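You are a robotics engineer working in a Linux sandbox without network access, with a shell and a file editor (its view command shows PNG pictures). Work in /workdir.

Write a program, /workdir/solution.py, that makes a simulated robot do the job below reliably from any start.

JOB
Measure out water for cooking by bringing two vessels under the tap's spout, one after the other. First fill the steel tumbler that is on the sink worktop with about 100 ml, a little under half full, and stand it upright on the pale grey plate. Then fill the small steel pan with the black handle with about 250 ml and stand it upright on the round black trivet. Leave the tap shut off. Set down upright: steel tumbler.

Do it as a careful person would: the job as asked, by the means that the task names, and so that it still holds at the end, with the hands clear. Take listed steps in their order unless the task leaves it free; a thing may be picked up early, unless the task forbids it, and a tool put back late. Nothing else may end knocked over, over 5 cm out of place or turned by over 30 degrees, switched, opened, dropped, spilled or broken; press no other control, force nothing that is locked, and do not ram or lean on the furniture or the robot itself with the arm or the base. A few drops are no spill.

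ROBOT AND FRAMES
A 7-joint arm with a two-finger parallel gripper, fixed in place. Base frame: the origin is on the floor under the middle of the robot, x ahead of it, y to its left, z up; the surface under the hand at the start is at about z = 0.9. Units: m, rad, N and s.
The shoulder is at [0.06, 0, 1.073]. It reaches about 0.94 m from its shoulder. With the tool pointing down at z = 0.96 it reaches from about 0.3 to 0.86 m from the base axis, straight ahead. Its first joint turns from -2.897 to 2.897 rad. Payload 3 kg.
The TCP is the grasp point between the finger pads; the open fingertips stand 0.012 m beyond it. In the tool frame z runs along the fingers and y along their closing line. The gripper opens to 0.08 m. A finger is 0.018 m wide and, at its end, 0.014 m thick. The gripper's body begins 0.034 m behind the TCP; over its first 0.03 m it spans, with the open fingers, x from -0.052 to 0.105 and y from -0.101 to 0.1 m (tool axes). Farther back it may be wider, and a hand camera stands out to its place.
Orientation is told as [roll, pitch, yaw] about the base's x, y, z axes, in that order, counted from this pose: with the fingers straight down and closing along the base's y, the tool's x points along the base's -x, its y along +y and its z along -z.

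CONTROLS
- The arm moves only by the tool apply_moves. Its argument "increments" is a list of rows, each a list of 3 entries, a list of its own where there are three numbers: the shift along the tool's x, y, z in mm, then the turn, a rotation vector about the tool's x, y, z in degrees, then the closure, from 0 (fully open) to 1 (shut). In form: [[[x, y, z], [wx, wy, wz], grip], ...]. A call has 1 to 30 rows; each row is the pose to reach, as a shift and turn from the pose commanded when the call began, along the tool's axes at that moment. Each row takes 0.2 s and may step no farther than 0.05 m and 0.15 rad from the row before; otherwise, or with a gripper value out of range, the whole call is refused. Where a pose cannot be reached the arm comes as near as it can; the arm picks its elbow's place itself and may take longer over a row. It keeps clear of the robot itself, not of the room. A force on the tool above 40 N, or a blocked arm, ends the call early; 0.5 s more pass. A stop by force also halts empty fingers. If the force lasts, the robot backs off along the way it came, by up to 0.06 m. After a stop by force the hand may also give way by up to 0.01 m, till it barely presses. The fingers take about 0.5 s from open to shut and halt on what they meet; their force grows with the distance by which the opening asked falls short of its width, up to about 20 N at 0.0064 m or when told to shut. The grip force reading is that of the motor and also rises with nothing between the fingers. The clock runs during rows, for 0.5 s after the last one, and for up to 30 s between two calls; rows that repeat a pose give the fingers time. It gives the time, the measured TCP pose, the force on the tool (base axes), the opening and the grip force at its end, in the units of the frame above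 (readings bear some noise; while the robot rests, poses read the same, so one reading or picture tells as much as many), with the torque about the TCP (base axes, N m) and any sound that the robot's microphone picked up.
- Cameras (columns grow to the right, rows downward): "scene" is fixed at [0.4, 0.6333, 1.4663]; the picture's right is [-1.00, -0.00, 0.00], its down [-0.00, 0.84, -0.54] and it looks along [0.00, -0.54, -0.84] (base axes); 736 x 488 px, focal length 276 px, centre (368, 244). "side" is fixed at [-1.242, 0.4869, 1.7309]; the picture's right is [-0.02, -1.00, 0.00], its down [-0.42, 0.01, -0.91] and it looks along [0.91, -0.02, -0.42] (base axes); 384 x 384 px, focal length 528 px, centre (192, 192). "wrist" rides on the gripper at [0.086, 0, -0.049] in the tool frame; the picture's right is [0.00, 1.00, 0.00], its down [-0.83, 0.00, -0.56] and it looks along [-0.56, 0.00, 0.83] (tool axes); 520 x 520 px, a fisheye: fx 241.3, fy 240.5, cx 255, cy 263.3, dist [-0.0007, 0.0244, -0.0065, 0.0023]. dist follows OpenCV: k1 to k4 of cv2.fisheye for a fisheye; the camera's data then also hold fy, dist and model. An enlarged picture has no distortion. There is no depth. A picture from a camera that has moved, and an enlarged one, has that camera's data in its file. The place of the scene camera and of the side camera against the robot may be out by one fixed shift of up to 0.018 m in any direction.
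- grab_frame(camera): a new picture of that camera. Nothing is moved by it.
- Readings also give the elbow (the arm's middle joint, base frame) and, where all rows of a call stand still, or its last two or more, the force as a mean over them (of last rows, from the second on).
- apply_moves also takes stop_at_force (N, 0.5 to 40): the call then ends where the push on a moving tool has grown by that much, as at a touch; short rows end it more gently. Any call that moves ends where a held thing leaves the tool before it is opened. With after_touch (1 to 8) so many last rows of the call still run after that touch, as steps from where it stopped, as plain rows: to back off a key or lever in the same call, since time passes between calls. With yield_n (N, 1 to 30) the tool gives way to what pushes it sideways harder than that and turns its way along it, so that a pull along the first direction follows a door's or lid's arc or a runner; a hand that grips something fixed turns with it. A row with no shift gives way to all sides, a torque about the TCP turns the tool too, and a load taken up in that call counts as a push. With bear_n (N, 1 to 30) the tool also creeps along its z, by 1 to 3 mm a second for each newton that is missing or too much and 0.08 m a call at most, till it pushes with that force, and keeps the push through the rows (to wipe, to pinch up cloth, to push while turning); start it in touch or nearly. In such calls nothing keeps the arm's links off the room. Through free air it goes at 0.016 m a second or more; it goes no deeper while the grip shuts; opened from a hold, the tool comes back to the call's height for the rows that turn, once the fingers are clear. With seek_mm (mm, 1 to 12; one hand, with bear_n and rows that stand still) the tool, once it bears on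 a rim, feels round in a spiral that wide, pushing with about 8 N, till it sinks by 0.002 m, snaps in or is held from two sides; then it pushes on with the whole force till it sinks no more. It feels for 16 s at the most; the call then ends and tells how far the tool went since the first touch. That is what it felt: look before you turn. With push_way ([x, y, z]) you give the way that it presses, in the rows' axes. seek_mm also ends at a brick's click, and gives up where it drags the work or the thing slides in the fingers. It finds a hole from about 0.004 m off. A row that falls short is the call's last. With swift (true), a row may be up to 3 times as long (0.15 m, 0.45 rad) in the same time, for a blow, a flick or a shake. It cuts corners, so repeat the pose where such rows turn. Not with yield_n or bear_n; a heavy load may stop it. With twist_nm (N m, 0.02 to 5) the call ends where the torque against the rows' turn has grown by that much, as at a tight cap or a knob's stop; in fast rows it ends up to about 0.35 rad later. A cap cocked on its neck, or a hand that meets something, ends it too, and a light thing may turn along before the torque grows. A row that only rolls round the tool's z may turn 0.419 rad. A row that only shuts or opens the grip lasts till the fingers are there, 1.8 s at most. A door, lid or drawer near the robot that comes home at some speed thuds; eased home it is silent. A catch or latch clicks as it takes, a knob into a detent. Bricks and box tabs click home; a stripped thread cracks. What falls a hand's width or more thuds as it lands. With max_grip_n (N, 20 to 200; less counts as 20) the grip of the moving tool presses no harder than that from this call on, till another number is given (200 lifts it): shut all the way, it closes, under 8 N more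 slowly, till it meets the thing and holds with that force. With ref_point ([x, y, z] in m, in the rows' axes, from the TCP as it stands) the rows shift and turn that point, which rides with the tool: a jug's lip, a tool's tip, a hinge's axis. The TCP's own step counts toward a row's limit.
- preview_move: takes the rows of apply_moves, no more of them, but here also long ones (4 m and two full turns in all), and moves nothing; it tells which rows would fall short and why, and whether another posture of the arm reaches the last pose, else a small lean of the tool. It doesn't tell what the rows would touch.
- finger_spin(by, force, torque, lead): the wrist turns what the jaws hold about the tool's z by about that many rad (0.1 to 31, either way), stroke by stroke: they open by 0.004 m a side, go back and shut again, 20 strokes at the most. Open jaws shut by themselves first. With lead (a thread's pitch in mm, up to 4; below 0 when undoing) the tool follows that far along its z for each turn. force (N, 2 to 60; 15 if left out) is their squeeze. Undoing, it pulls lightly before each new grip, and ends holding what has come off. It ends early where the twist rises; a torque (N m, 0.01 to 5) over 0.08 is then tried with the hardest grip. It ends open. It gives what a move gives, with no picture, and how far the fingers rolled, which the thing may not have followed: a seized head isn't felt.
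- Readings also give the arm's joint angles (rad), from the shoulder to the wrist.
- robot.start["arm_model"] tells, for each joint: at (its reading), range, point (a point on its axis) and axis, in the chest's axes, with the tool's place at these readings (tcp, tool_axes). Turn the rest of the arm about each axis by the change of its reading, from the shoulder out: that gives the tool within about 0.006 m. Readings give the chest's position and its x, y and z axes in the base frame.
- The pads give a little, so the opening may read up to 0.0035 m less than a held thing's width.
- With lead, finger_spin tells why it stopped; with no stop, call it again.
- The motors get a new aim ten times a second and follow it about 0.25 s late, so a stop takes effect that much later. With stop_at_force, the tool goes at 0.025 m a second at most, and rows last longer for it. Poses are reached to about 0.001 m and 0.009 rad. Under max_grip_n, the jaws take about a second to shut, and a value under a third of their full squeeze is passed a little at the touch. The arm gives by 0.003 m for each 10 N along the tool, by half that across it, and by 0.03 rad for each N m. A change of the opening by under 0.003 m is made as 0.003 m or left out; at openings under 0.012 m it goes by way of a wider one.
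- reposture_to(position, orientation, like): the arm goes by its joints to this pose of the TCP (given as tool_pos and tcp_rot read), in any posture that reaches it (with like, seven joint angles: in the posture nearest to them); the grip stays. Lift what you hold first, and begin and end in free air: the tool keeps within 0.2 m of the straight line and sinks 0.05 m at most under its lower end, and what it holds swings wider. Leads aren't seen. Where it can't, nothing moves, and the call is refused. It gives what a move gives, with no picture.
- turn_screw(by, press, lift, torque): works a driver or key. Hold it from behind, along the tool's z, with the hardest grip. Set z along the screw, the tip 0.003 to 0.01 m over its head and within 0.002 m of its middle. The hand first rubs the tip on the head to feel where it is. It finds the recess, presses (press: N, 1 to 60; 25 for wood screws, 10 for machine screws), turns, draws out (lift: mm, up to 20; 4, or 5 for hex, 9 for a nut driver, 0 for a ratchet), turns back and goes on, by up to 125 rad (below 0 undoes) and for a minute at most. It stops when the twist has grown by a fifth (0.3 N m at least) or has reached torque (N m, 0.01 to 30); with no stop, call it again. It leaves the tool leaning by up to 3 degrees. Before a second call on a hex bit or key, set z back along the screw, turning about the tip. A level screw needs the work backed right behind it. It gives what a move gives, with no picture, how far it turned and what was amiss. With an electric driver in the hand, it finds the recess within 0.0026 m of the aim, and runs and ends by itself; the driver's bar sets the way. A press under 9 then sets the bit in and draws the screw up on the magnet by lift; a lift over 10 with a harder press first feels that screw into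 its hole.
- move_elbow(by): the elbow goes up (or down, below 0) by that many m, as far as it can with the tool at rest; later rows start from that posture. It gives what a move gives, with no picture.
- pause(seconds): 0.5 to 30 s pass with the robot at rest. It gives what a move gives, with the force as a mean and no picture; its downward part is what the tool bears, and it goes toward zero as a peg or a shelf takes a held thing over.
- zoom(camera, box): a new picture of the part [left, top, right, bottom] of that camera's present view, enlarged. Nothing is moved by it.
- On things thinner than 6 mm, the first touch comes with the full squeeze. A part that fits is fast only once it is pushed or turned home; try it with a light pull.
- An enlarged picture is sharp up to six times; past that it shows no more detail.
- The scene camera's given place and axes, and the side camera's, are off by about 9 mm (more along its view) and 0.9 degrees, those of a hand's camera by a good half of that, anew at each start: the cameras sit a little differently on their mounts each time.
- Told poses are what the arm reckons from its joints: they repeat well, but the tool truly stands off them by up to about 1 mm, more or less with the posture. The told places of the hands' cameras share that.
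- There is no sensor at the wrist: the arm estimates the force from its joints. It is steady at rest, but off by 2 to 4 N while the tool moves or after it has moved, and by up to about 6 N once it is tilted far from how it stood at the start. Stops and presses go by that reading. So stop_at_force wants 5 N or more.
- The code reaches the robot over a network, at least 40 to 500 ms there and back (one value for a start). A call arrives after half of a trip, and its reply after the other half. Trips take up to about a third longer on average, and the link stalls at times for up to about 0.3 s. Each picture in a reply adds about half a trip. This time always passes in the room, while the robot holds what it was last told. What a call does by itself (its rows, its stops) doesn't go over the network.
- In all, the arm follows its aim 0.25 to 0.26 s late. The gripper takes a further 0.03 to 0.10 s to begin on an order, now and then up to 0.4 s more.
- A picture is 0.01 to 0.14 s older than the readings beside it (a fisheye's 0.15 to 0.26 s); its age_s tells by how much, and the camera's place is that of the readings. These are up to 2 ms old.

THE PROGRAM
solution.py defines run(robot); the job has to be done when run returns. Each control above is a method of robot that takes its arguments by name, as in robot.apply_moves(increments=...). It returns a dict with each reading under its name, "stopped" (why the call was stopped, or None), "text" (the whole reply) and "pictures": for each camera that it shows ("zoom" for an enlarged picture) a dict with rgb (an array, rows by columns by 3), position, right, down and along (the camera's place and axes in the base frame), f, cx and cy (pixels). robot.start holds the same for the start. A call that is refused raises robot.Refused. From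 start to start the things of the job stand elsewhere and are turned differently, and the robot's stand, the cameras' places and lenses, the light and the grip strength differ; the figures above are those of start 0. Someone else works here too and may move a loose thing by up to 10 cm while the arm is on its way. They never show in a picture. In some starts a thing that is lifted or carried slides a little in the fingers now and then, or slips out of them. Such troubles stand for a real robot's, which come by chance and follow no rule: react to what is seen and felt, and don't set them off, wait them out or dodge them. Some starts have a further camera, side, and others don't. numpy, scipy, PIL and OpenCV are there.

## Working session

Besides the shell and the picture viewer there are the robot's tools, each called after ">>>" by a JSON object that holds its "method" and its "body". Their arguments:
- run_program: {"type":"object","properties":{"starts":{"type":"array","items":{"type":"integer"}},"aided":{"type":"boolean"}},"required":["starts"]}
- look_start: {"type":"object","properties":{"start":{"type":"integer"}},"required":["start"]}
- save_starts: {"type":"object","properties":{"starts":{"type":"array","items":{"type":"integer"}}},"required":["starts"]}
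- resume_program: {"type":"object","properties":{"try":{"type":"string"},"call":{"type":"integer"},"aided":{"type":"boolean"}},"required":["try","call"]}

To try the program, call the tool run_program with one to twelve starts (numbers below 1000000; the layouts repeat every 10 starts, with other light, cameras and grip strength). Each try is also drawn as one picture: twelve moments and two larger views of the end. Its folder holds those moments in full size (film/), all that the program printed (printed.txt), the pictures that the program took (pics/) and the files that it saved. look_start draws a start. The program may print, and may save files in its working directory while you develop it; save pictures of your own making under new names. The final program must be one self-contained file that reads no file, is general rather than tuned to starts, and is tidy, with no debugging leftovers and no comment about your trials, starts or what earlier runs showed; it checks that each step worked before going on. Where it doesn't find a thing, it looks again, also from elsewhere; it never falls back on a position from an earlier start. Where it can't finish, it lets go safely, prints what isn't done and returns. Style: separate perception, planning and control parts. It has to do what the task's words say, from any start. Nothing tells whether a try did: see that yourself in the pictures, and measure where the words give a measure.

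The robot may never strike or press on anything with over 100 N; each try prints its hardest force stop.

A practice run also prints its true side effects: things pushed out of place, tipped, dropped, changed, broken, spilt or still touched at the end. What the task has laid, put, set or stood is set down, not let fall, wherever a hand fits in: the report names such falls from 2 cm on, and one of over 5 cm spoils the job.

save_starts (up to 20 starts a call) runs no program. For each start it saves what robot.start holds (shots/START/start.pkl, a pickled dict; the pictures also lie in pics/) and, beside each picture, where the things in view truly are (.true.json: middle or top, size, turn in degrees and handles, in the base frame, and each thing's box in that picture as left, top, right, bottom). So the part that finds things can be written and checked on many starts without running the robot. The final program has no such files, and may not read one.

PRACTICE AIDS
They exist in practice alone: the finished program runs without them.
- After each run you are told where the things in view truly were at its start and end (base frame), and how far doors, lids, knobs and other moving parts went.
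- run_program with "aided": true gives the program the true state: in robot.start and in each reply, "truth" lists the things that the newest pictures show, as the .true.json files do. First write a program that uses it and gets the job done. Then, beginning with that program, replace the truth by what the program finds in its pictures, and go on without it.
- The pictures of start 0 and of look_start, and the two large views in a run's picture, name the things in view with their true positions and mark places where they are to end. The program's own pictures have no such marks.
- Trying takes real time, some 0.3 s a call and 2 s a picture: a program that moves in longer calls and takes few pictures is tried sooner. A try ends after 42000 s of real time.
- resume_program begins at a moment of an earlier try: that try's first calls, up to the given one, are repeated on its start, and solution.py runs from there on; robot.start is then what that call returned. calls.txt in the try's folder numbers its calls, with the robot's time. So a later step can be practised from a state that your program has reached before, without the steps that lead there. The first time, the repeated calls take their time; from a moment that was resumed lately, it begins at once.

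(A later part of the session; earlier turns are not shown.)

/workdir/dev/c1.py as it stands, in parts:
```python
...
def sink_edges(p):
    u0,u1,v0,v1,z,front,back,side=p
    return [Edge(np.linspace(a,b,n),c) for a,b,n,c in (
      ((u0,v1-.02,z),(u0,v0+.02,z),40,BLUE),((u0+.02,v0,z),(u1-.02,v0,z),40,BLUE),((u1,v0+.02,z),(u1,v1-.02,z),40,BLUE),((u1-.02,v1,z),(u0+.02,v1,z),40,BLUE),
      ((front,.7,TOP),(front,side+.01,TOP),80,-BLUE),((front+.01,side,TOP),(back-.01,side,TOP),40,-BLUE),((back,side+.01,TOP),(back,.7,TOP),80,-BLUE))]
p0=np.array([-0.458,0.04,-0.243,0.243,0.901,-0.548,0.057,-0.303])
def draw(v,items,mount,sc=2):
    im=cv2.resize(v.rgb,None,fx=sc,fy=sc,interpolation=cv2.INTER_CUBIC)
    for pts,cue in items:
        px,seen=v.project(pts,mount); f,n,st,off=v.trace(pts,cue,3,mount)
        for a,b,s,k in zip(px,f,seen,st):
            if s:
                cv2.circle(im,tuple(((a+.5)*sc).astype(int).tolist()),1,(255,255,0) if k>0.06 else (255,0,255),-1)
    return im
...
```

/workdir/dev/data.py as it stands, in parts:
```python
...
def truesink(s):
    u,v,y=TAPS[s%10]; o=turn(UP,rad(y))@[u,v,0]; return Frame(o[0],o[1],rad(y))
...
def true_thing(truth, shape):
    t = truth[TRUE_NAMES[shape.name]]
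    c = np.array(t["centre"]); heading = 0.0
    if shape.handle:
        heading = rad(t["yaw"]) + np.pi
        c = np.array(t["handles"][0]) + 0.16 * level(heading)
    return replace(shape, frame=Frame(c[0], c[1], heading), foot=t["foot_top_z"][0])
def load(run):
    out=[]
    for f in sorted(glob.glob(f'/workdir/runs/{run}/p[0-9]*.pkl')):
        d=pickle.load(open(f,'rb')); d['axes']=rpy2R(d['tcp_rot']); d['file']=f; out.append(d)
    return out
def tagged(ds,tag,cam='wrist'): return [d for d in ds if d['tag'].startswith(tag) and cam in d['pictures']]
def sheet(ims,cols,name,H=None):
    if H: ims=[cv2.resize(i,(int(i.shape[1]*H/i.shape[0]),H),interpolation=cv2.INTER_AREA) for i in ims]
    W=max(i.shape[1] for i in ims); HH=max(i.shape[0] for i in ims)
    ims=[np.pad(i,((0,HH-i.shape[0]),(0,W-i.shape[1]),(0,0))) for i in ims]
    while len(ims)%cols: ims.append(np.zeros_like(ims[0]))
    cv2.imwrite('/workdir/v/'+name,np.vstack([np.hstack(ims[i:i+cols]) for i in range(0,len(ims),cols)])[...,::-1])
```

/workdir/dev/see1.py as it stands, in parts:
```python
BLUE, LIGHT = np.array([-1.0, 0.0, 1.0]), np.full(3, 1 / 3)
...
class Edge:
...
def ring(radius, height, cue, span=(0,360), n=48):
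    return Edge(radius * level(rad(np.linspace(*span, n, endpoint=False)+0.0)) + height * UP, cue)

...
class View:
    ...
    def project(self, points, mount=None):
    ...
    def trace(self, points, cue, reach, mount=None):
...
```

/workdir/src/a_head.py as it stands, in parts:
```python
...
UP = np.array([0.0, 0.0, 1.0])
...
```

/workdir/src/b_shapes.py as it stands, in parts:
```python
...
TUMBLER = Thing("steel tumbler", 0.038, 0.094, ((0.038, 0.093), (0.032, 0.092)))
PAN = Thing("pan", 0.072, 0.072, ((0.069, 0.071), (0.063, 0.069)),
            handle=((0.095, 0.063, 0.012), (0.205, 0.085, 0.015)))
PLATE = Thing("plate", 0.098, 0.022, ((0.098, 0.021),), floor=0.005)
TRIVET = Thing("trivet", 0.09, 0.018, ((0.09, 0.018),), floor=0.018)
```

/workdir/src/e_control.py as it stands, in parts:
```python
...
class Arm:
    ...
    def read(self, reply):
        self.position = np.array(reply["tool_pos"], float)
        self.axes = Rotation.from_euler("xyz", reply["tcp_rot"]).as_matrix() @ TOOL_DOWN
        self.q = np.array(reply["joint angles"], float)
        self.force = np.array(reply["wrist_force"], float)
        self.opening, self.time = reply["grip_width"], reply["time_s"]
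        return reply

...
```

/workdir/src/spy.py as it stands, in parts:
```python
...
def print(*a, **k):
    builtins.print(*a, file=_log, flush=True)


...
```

View /workdir/v/m.png

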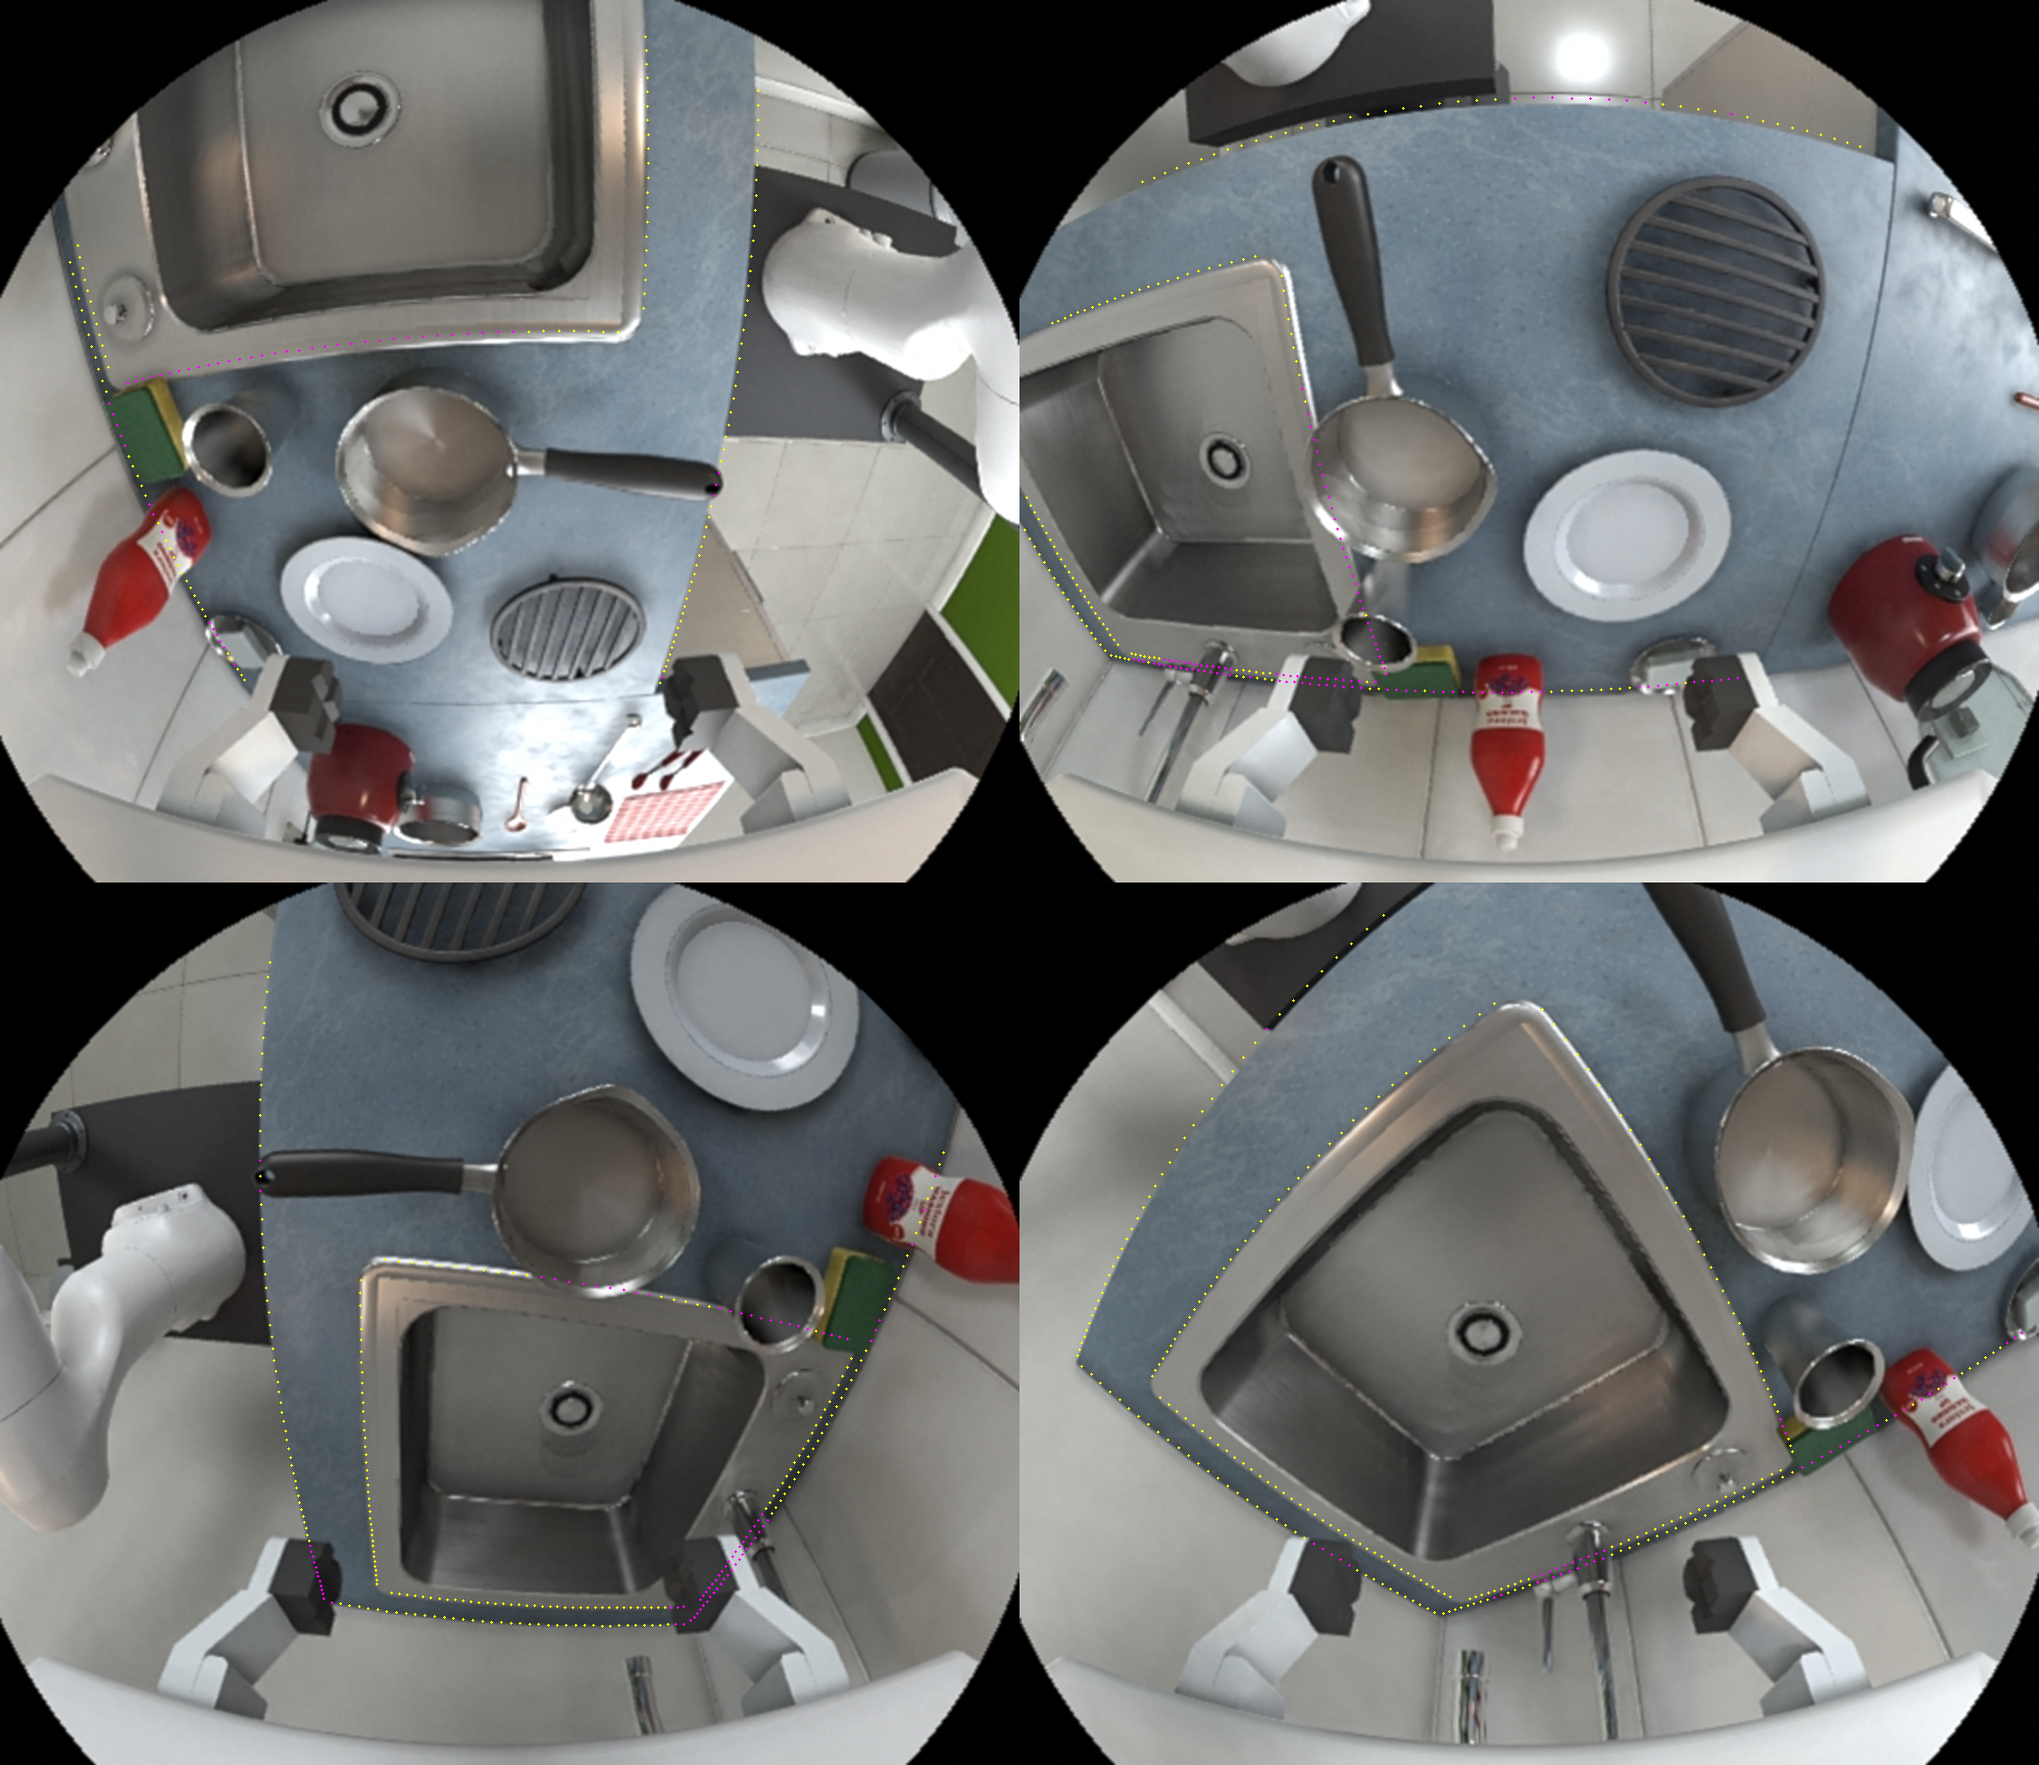

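```bash
cd /workdir/dev; cat > c2.py <<'E'
__name__='x'
exec(open('c1.py').read())
np.set_printoptions(precision=4,suppress=True,linewidth=200)
def handle_edges(h):
    # h: z at reach .11, z at .19, half widths at .11,.15,.19
    r=np.linspace(0.105,0.19,12); z=np.interp(r,[.105,.19],h[:2]); w=np.interp(r,[.105,.135,.165,.19],h[2:6])
    return [Edge(np.c_[-r,w,z],LIGHT+BLUE),Edge(np.c_[-r,-w,z][::-1],LIGHT+BLUE)]
def thing_edges(q):
    return {'steel tumbler':[ring(q[0],q[1],LIGHT),ring(q[2],q[3],-LIGHT)],
            'plate':[ring(q[4],q[5],BLUE-LIGHT/2)],
            'trivet':[ring(q[6],q[7],BLUE+LIGHT/2)],
            'pan':[ring(q[8],q[9],BLUE-LIGHT/2)]+handle_edges(q[10:16])}
q0=np.array([.032,.09,.038,.093,.098,.021,.09,.016,.07,.071,.066,.085,.011,.012,.013,.013])
data=[]
for s in range(20,30):
    ds=load(f'017_start{s}'); sink=truesink(s); vs=[]
    for d in tagged(ds,'survey')+tagged(ds,'hover')+tagged(ds,'near_pan'):
        v=View(d['pictures']['wrist'],d['axes']); v.tag=d['tag']
        v.things={sh.name:true_thing(d['known'],sh) for sh in (TUMBLER,PAN,PLATE,TRIVET)}
        vs.append(v)
    data.append((sink,vs))
def items(sink,v,p,q):
    out=[('sink%d'%i,sink.out(e.points),e.cue) for i,e in enumerate(sink_edges(p))] if 'survey' in v.tag else []
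    for n,es in thing_edges(q).items():
        t=v.things[n]
        if 'survey' in v.tag or n in v.tag: out+=[(n+str(i),t.frame.out(e.points)+t.foot*UP,e.cue) for i,e in enumerate(es)]
    return out
M=np.zeros((10,6)); p=p0.copy(); q=q0.copy()
SP=np.array([.005]*3+[.008]*3)
def pix(sink,v,p,q,m): return v.project(np.concatenate([it[1] for it in items(sink,v,p,q)]),m)[0]
for reach in (8,5,3,2,2,2,2,2):
    A=[];b=[];lab=[]
    for k,(sink,vs) in enumerate(data):
        for v in vs:
            its=items(sink,v,p,q)
            f,n,st,off=map(np.concatenate,zip(*[v.trace(pts,cue,reach,M[k]) for _,pts,cue in its]))
            names=np.concatenate([[nm]*len(pts) for nm,pts,_ in its])
            w=np.clip((st-0.04)/0.1,0,1); w=w/np.sqrt(1+(off/(reach/4))**2)
            x0=np.r_[p,q,M[k]]; base=pix(sink,v,p,q,M[k]); J=np.zeros((len(base),len(p)+len(q)+60))
            for i in range(len(x0)):
                x=x0.copy(); x[i]+=1e-5
                col=i if i<len(p)+len(q) else i+6*k
                J[:,col]=((pix(sink,v,x[:8],x[8:-6],x[-6:])-base)*n).sum(1)/1e-5
            ok=w>0
            A.append((J*w[:,None])[ok]); b.append((off*w)[ok]); lab+=list(zip(names[ok],off[ok]))
    A=np.vstack(A); b=np.concatenate(b); n=len(p)+len(q)
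    prior=np.diag(np.r_[np.full(n,1/.004 if reach<8 else 1e5),np.tile(1/SP,10)])
    dx=np.linalg.lstsq(np.vstack([A,prior]),np.r_[b,-prior@np.r_[p-p0,q-q0,M.ravel()]],rcond=None)[0]
    p+=dx[:8]; q+=dx[8:n]; M+=dx[n:].reshape(10,6)
    print(reach,len(b),'rms',b.std().round(3)); print(p);print(q)
print(np.c_[M[:,:3]*1000,np.degrees(M[:,3:])].round(2))
for nm in sorted(set(l[0] for l in lab)):
    o=np.array([l[1] for l in lab if l[0]==nm]); print(nm,len(o),np.median(o),np.percentile(np.abs(o),[50,80]))
pickle.dump((p,q,M),open('cal.pkl','wb'))
ims=[]
for k,j in ((1,1),(0,4),(3,5),(7,6)):
    sink,vs=data[k]; ims.append(draw(vs[j],[i[1:] for i in items(sink,vs[j],p,q)],M[k])[:900])
sheet(ims,2,'m.png')
E
time python3 c2.py
```

```text
8 19290 rms 1.189
[-0.458  0.04  -0.243  0.243  0.901 -0.548  0.057 -0.303]
[0.032 0.09  0.038 0.093 0.098 0.021 0.09  0.016 0.07  0.071 0.066 0.085 0.011 0.012 0.013 0.013]
5 18948 rms 0.701
[-0.4591  0.0467 -0.2457  0.2454  0.9042 -0.5496  0.0652 -0.3061]
[0.0322 0.0894 0.039  0.0932 0.098  0.0195 0.0903 0.0145 0.0698 0.0721 0.0642 0.0844 0.0112 0.0126 0.014  0.0137]
3 18603 rms 0.388
[-0.4592  0.0463 -0.2451  0.2464  0.9053 -0.5498  0.0678 -0.3066]
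[0.0323 0.0891 0.0394 0.0929 0.0981 0.0192 0.0905 0.0141 0.0697 0.072  0.0636 0.0835 0.0113 0.0129 0.0148 0.0145]
2 18017 rms 0.27
[-0.4592  0.046  -0.2448  0.2468  0.9056 -0.5498  0.0687 -0.3066]
[0.0323 0.0889 0.0395 0.0927 0.0981 0.019  0.0906 0.014  0.0696 0.0717 0.0632 0.0833 0.0113 0.013  0.0151 0.0147]
2 18164 rms 0.266
[-0.4592  0.0461 -0.245   0.2472  0.9055 -0.5499  0.0691 -0.3067]
[0.0323 0.0888 0.0396 0.0926 0.0982 0.0189 0.0907 0.014  0.0696 0.0716 0.0629 0.0833 0.0114 0.0131 0.0153 0.0148]
2 18225 rms 0.263
[-0.4593  0.0466 -0.2456  0.2474  0.9051 -0.5499  0.0692 -0.3066]
[0.0323 0.0887 0.0396 0.0925 0.0982 0.0189 0.0907 0.014  0.0696 0.0716 0.0627 0.0835 0.0114 0.0131 0.0155 0.0149]
2 18275 rms 0.262
[-0.4594  0.0472 -0.2464  0.2477  0.9046 -0.5499  0.0693 -0.3066]
[0.0324 0.0886 0.0397 0.0925 0.0982 0.0188 0.0908 0.0139 0.0695 0.0715 0.0625 0.0837 0.0114 0.0132 0.0156 0.0151]
2 18288 rms 0.26
[-0.4595  0.0481 -0.2475  0.248   0.9039 -0.5499  0.0693 -0.3066]
[0.0324 0.0886 0.0397 0.0925 0.0982 0.0188 0.0908 0.0139 0.0695 0.0715 0.0624 0.0839 0.0114 0.0132 0.0156 0.0152]
[[ 2.26  5.63 -5.79 -0.15 -0.19  0.27]
 [ 3.94 -0.43 -6.77 -0.3   0.1  -0.02]
 [-0.97  3.07 -8.96 -0.27  0.31  0.15]
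 [ 1.62 -6.54 -4.11  0.07  0.13  0.14]
 [ 0.28 -1.32  9.58 -0.09  0.25 -0.12]
 [-1.62  4.12 -3.9   0.08 -0.37 -0.72]
 [ 2.52 -5.25 -3.81 -0.24 -0.35  0.17]
 [ 1.15  2.43  0.02  0.07 -0.27  0.31]
 [-6.27  0.17 -2.28  0.17 -0.1   0.11]
 [ 2.65 -3.61 -2.91  0.63 -0.31  0.11]]
pan0 1738 0.0 [0.5 1. ]
pan1 578 0.25 [0.75 1.25]
pan2 642 0.0 [0.5 1. ]
plate0 1321 0.0 [0.25 0.5 ]
sink0 1242 0.0 [0.25 0.75]
sink1 1024 0.0 [0.25 0.5 ]
sink2 813 0.0 [0.25 0.5 ]
sink3 1062 0.25 [0.75 1.5 ]
sink4 1812 0.0 [0.5  0.75]
sink5 908 0.0 [0.25 0.5 ]
sink6 1588 0.0 [0.25 0.75]
steel tumbler0 2380 0.0 [0.25 0.75]
steel tumbler1 2189 0.25 [0.5  0.75]
trivet0 991 0.0 [0.5  0.75]
real	0m9.906s
user	0m9.608s
sys	0m0.508s
```

View /workdir/v/m.png

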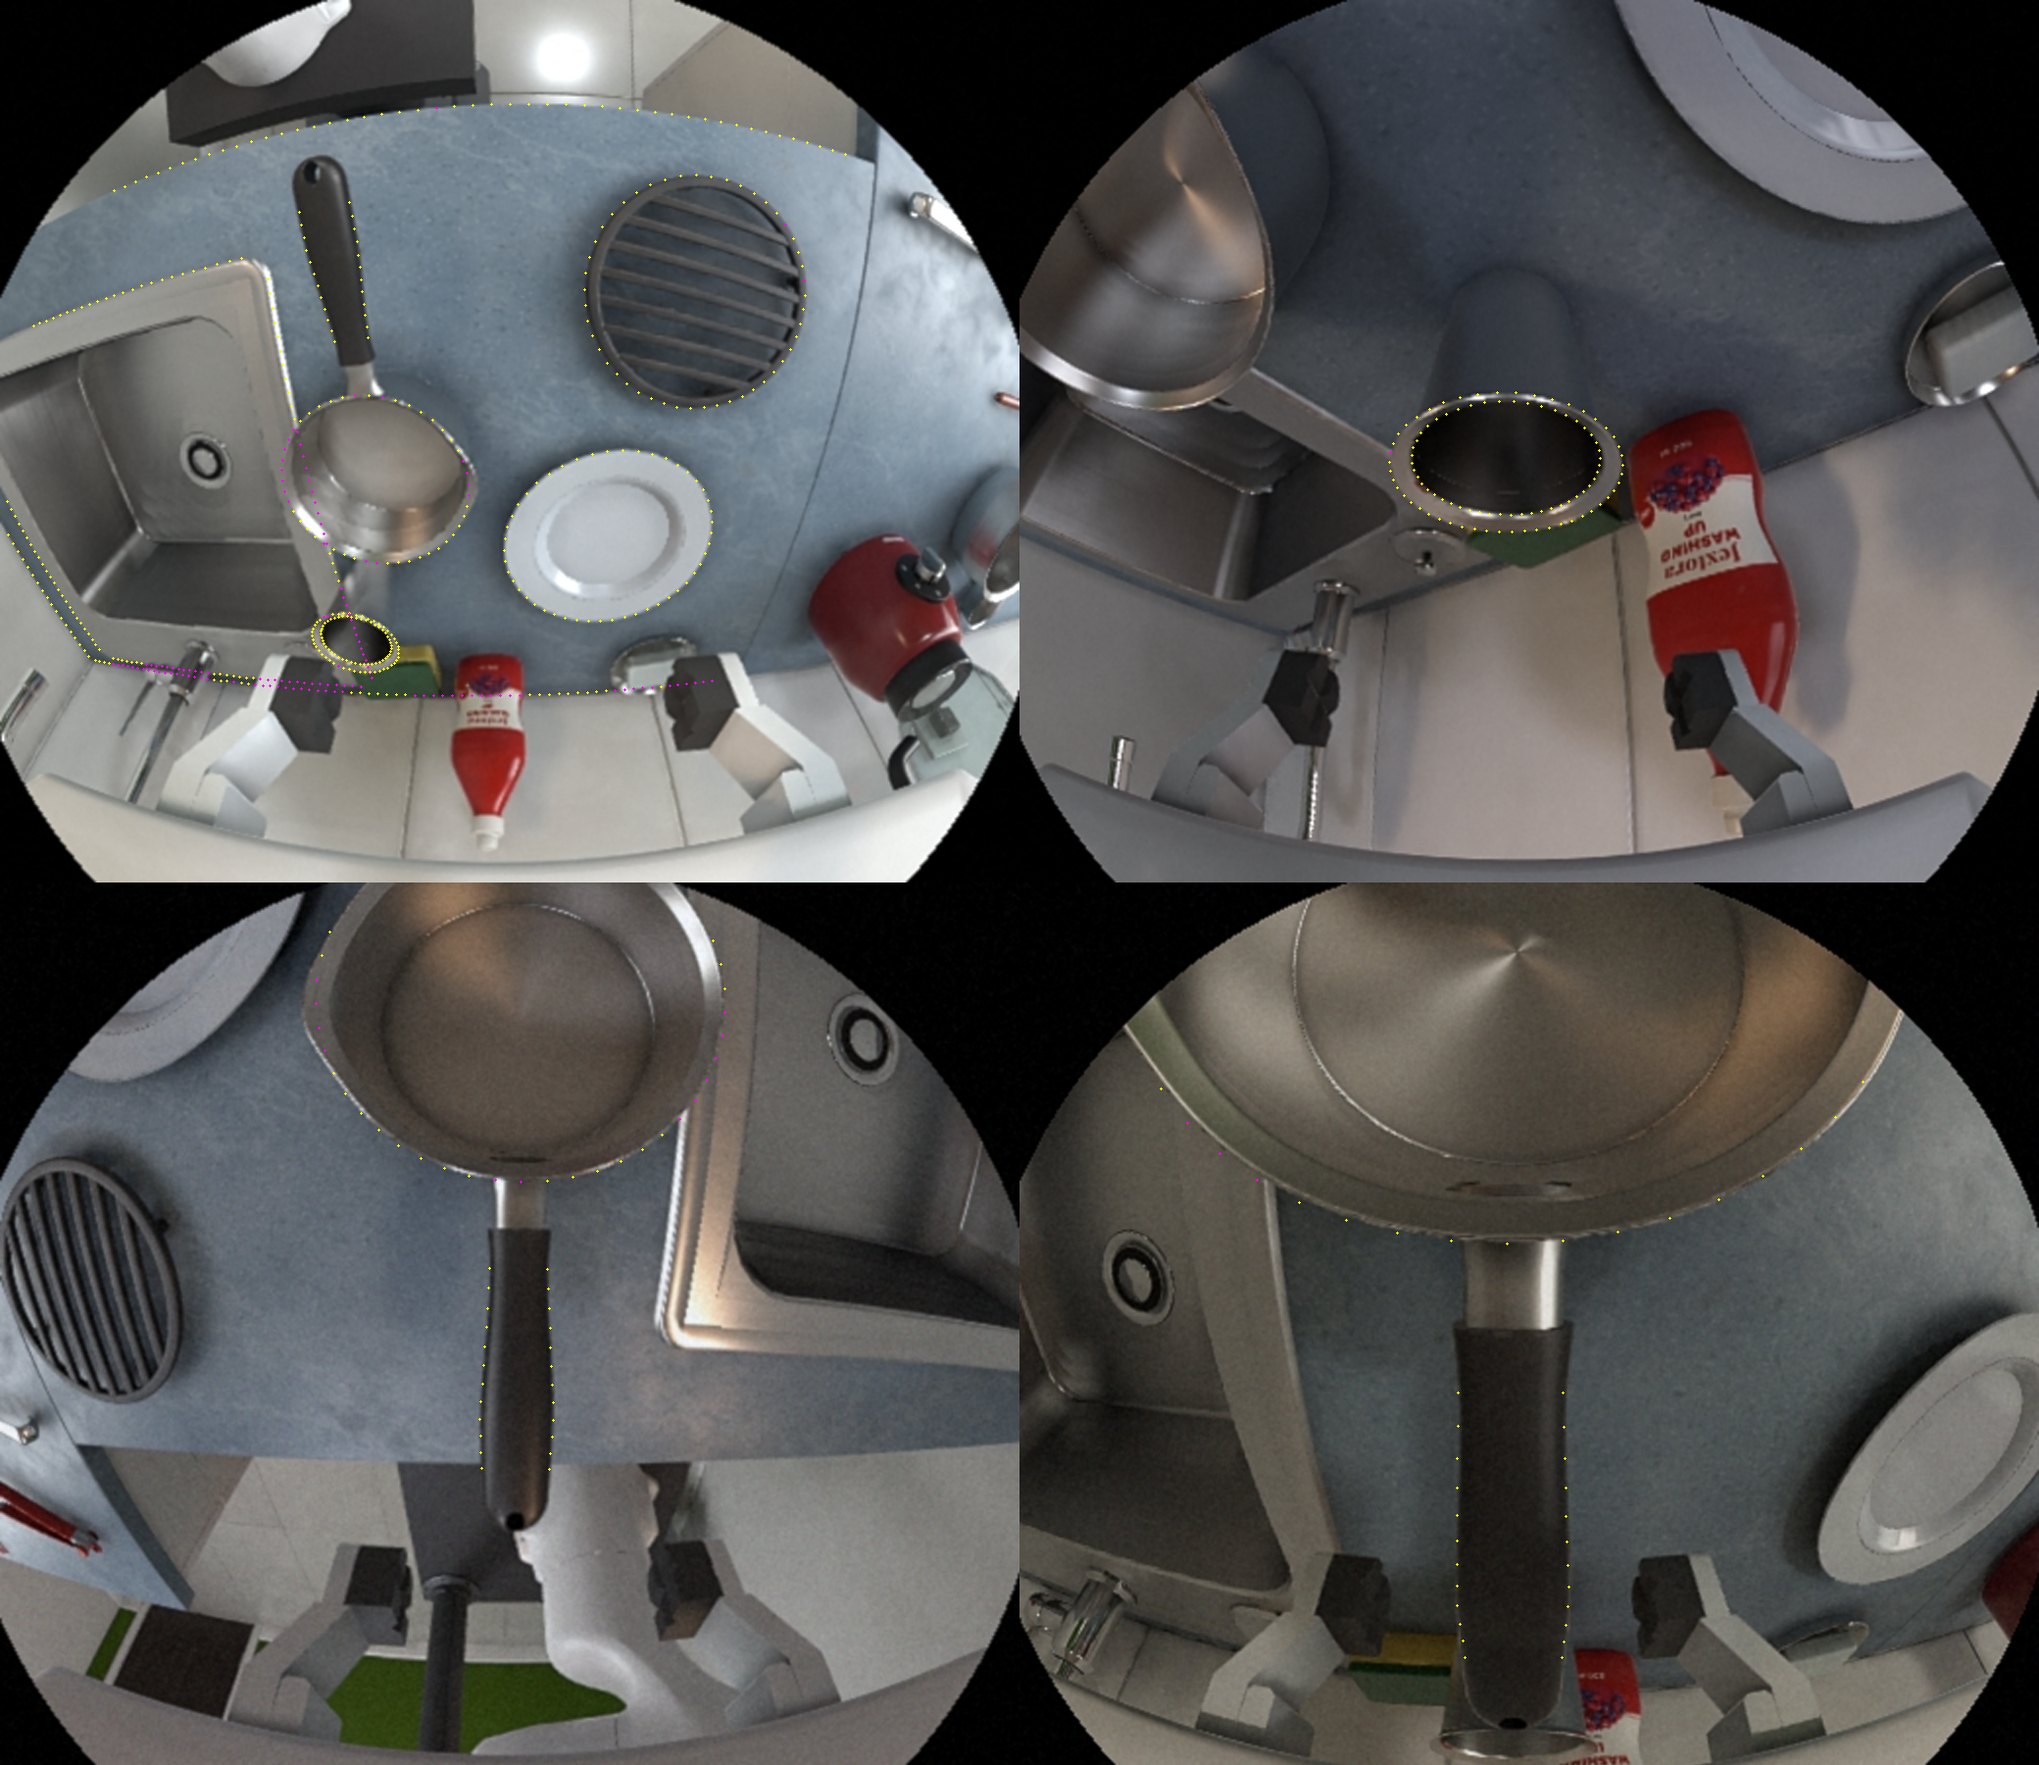

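```bash
cd /workdir/dev; sed -i 's/^p0=.*/p0=np.array([-0.46,0.05,-0.25,0.25,0.902,-0.55,0.0695,-0.3066])/' c1.py; sed -i 's/^q0=.*/q0=np.array([0.0324,0.0886,0.0397,0.0925,0.0982,0.0188,0.0908,0.0139,0.0695,0.0715,0.0624,0.0839,0.0114,0.0132,0.0156,0.0152])/; s/for reach in (8,5,3,2,2,2,2,2)/for reach in (8,8,5,3,3,3,3,3,2,2,2,2,2,2,2)/' c2.py; python3 c2.py | tail -28
```

```text
[0.0324 0.0888 0.0397 0.0927 0.0981 0.019  0.0908 0.0141 0.0695 0.0719 0.0623 0.0849 0.0113 0.0132 0.0158 0.0155]
2 18347 rms 0.258
[-0.46    0.0526 -0.253   0.249   0.9006 -0.55    0.0697 -0.307 ]
[0.0324 0.0888 0.0397 0.0926 0.0981 0.019  0.0908 0.0141 0.0695 0.0718 0.0623 0.0848 0.0113 0.0132 0.0158 0.0155]
[[ 2.21  5.64 -6.07 -0.15 -0.18  0.28]
 [ 3.87 -0.36 -7.09 -0.29  0.12 -0.02]
 [-1.27  3.4  -9.35 -0.23  0.36  0.16]
 [ 1.57 -6.6  -4.44  0.07  0.14  0.13]
 [ 0.2  -1.35  9.37 -0.1   0.26 -0.13]
 [-1.62  4.62 -4.3   0.14 -0.36 -0.7 ]
 [ 2.47 -5.46 -4.08 -0.26 -0.33  0.16]
 [ 1.13  2.45 -0.23  0.07 -0.25  0.31]
 [-6.71  0.11 -2.64  0.17 -0.04  0.09]
 [ 2.61 -3.71 -3.31  0.66 -0.3   0.09]]
pan0 1744 0.0 [0.5 1. ]
pan1 572 0.25 [0.5  1.25]
pan2 651 0.0 [0.5 1. ]
plate0 1320 0.0 [0.25 0.5 ]
sink0 1245 0.0 [0.5  0.75]
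sink1 1023 0.0 [0.25 0.5 ]
sink2 809 0.0 [0.25 0.5 ]
sink3 1101 0.0 [0.5 1. ]
sink4 1813 0.0 [0.5  0.75]
sink5 908 0.0 [0.25 0.5 ]
sink6 1596 0.0 [0.25 0.75]
steel tumbler0 2381 0.0 [0.25 0.75]
steel tumbler1 2190 0.0 [0.5  0.75]
trivet0 994 0.0 [0.5  0.75]
```

```bash
cd /workdir/dev; cat > s5.py <<'E'
exec(open('data.py').read()); exec(open('see1.py').read())
ims=[]
for run in ('008_start0','008_start1','016_start0'):
    ds=load(run); print([(d['tag'],list(d['pictures'])) for d in ds])
    if run[:3]=='008':
      for t in ('dry','wet','shut'):
        for d in tagged(ds,'zstream_'+t,'zoom')[:1]:
            ims.append(d['pictures']['zoom']['rgb']); print(d['pictures']['zoom']['rgb'].shape,{k:v for k,v in d['pictures']['zoom'].items() if k!='rgb'})
      ims.append(tagged(ds,'stream_wet')[0]['pictures']['wrist']['rgb'])
sheet(ims,4,'m.png',500)
E
python3 s5.py
```

```text
[('', ['scene', 'wrist', 'side']), ('survey0', ['wrist']), ('survey1', ['wrist']), ('survey2', ['wrist']), ('survey3', ['wrist']), ('stream_dry', ['wrist']), ('zstream_dry', ['zoom']), ('lever', ['wrist']), ('levergrip', ['wrist']), ('leverafter', ['wrist']), ('stream_wet', ['wrist']), ('zstream_wet', ['zoom']), ('zstream_wet', ['zoom']), ('hover_steel tumbler', ['wrist']), ('near_steel tumbler', ['wrist']), ('gripped_steel tumbler', ['wrist']), ('lifted_steel tumbler', ['wrist']), ('beside_steel tumbler', ['wrist']), ('filled_steel tumbler', ['wrist']), ('scene_over_plate', ['scene']), ('over_plate', ['wrist']), ('stood_steel tumbler', ['wrist']), ('level_steel tumbler', ['wrist']), ('zlevel_steel tumbler', ['zoom']), ('hover_pan', ['wrist']), ('near_pan', ['wrist']), ('gripped_pan', ['wrist']), ('lifted_pan', ['wrist']), ('beside_pan', ['wrist']), ('filled_pan', ['wrist']), ('scene_over_trivet',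 ['scene']), ('over_trivet', ['wrist']), ('stood_pan', ['wrist']), ('level_pan', ['wrist']), ('zlevel_pan', ['zoom']), ('lever', ['wrist']), ('levergrip', ['wrist'])]
(520, 520, 3) {'position': array([0.3177, 0.2683, 1.2107]), 'right': array([-0.1705,  0.9854, -0.002 ]), 'down': array([0.7581, 0.1326, 0.6385]), 'along': array([ 0.6294,  0.1074, -0.7696]), 'f': 810.3, 'cx': 334.4, 'cy': 132.7, 'age_s': 0.187}
(520, 520, 3) {'position': array([0.3176, 0.2664, 1.209 ]), 'right': array([-0.1776,  0.9841, -0.0051]), 'down': array([0.7574, 0.1399, 0.6378]), 'along': array([ 0.6284,  0.1095, -0.7702]), 'f': 809.6, 'cx': 330.4, 'cy': 129.0, 'age_s': 0.172}
[('', ['scene', 'wrist', 'side']), ('survey0', ['wrist']), ('survey1', ['wrist']), ('survey2', ['wrist']), ('survey3', ['wrist']), ('stream_dry', ['wrist']), ('zstream_dry', ['zoom']), ('lever', ['wrist']), ('levergrip', ['wrist']), ('leverafter', ['wrist']), ('stream_wet', ['wrist']), ('zstream_wet', ['zoom']), ('zstream_wet', ['zoom']), ('hover_steel tumbler', ['wrist']), ('near_steel tumbler', ['wrist']), ('gripped_steel tumbler', ['wrist']), ('lifted_steel tumbler', ['wrist']), ('beside_steel tumbler', ['wrist']), ('filled_steel tumbler', ['wrist']), ('scene_over_plate', ['scene']), ('over_plate', ['wrist']), ('stood_steel tumbler', ['wrist']), ('level_steel tumbler', ['wrist']), ('zlevel_steel tumbler', ['zoom']), ('hover_pan', ['wrist']), ('near_pan', ['wrist']), ('gripped_pan', ['wrist']), ('lifted_pan', ['wrist']), ('beside_pan', ['wrist']), ('filled_pan', ['wrist']), ('scene_over_trivet', ['scene']), ('over_trivet', ['wrist']), ('stood_pan', ['wrist']), ('level_pan', ['wrist']), ('zlevel_pan', ['zoom']), ('lever', ['wrist']), ('levergrip', ['wrist']), ('leverafter', ['wrist']), ('stream_shut', ['wrist']), ('zstream_shut',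 ['zoom'])]
(520, 520, 3) {'position': array([0.3649, 0.0129, 1.2107]), 'right': array([5.732e-01, 8.194e-01, 5.000e-04]), 'down': array([ 0.6332, -0.4434,  0.6344]), 'along': array([ 0.5201, -0.3633, -0.7729]), 'f': 809.6, 'cx': 334.3, 'cy': 128.7, 'age_s': 0.212}
(520, 520, 3) {'position': array([0.363 , 0.0109, 1.2109]), 'right': array([0.5702, 0.8214, 0.004 ]), 'down': array([ 0.6368, -0.445 ,  0.6296]), 'along': array([ 0.519 , -0.3565, -0.7769]), 'f': 807.0, 'cx': 334.2, 'cy': 121.2, 'age_s': 0.206}
(520, 520, 3) {'position': array([0.3646, 0.0131, 1.2115]), 'right': array([0.5728, 0.8197, 0.004 ]), 'down': array([ 0.6332, -0.4454,  0.6329]), 'along': array([ 0.5206, -0.3601, -0.7742]), 'f': 808.3, 'cx': 338.2, 'cy': 129.0, 'age_s': 0.21}
[('', ['scene', 'wrist', 'side']), ('survey0', ['wrist']), ('survey1', ['wrist']), ('survey2', ['wrist']), ('survey3', ['wrist']), ('stream_dry', ['wrist']), ('zstream_dry', ['zoom']), ('lever', ['wrist']), ('levergrip', ['wrist']), ('leverafter', ['wrist']), ('hover_pan', ['wrist']), ('near_pan', ['wrist']), ('gripped_pan', ['wrist']), ('lifted_pan', ['wrist']), ('beside_pan', ['wrist']), ('filled_pan', ['wrist']), ('scene_over_trivet', ['scene']), ('over_trivet', ['wrist']), ('stood_pan', ['wrist']), ('level_pan', ['wrist']), ('zlevel_pan', ['zoom']), ('level_pan', ['wrist']), ('zlevel_pan', ['zoom']), ('level_pan', ['wrist']), ('zlevel_pan', ['zoom'])]
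```

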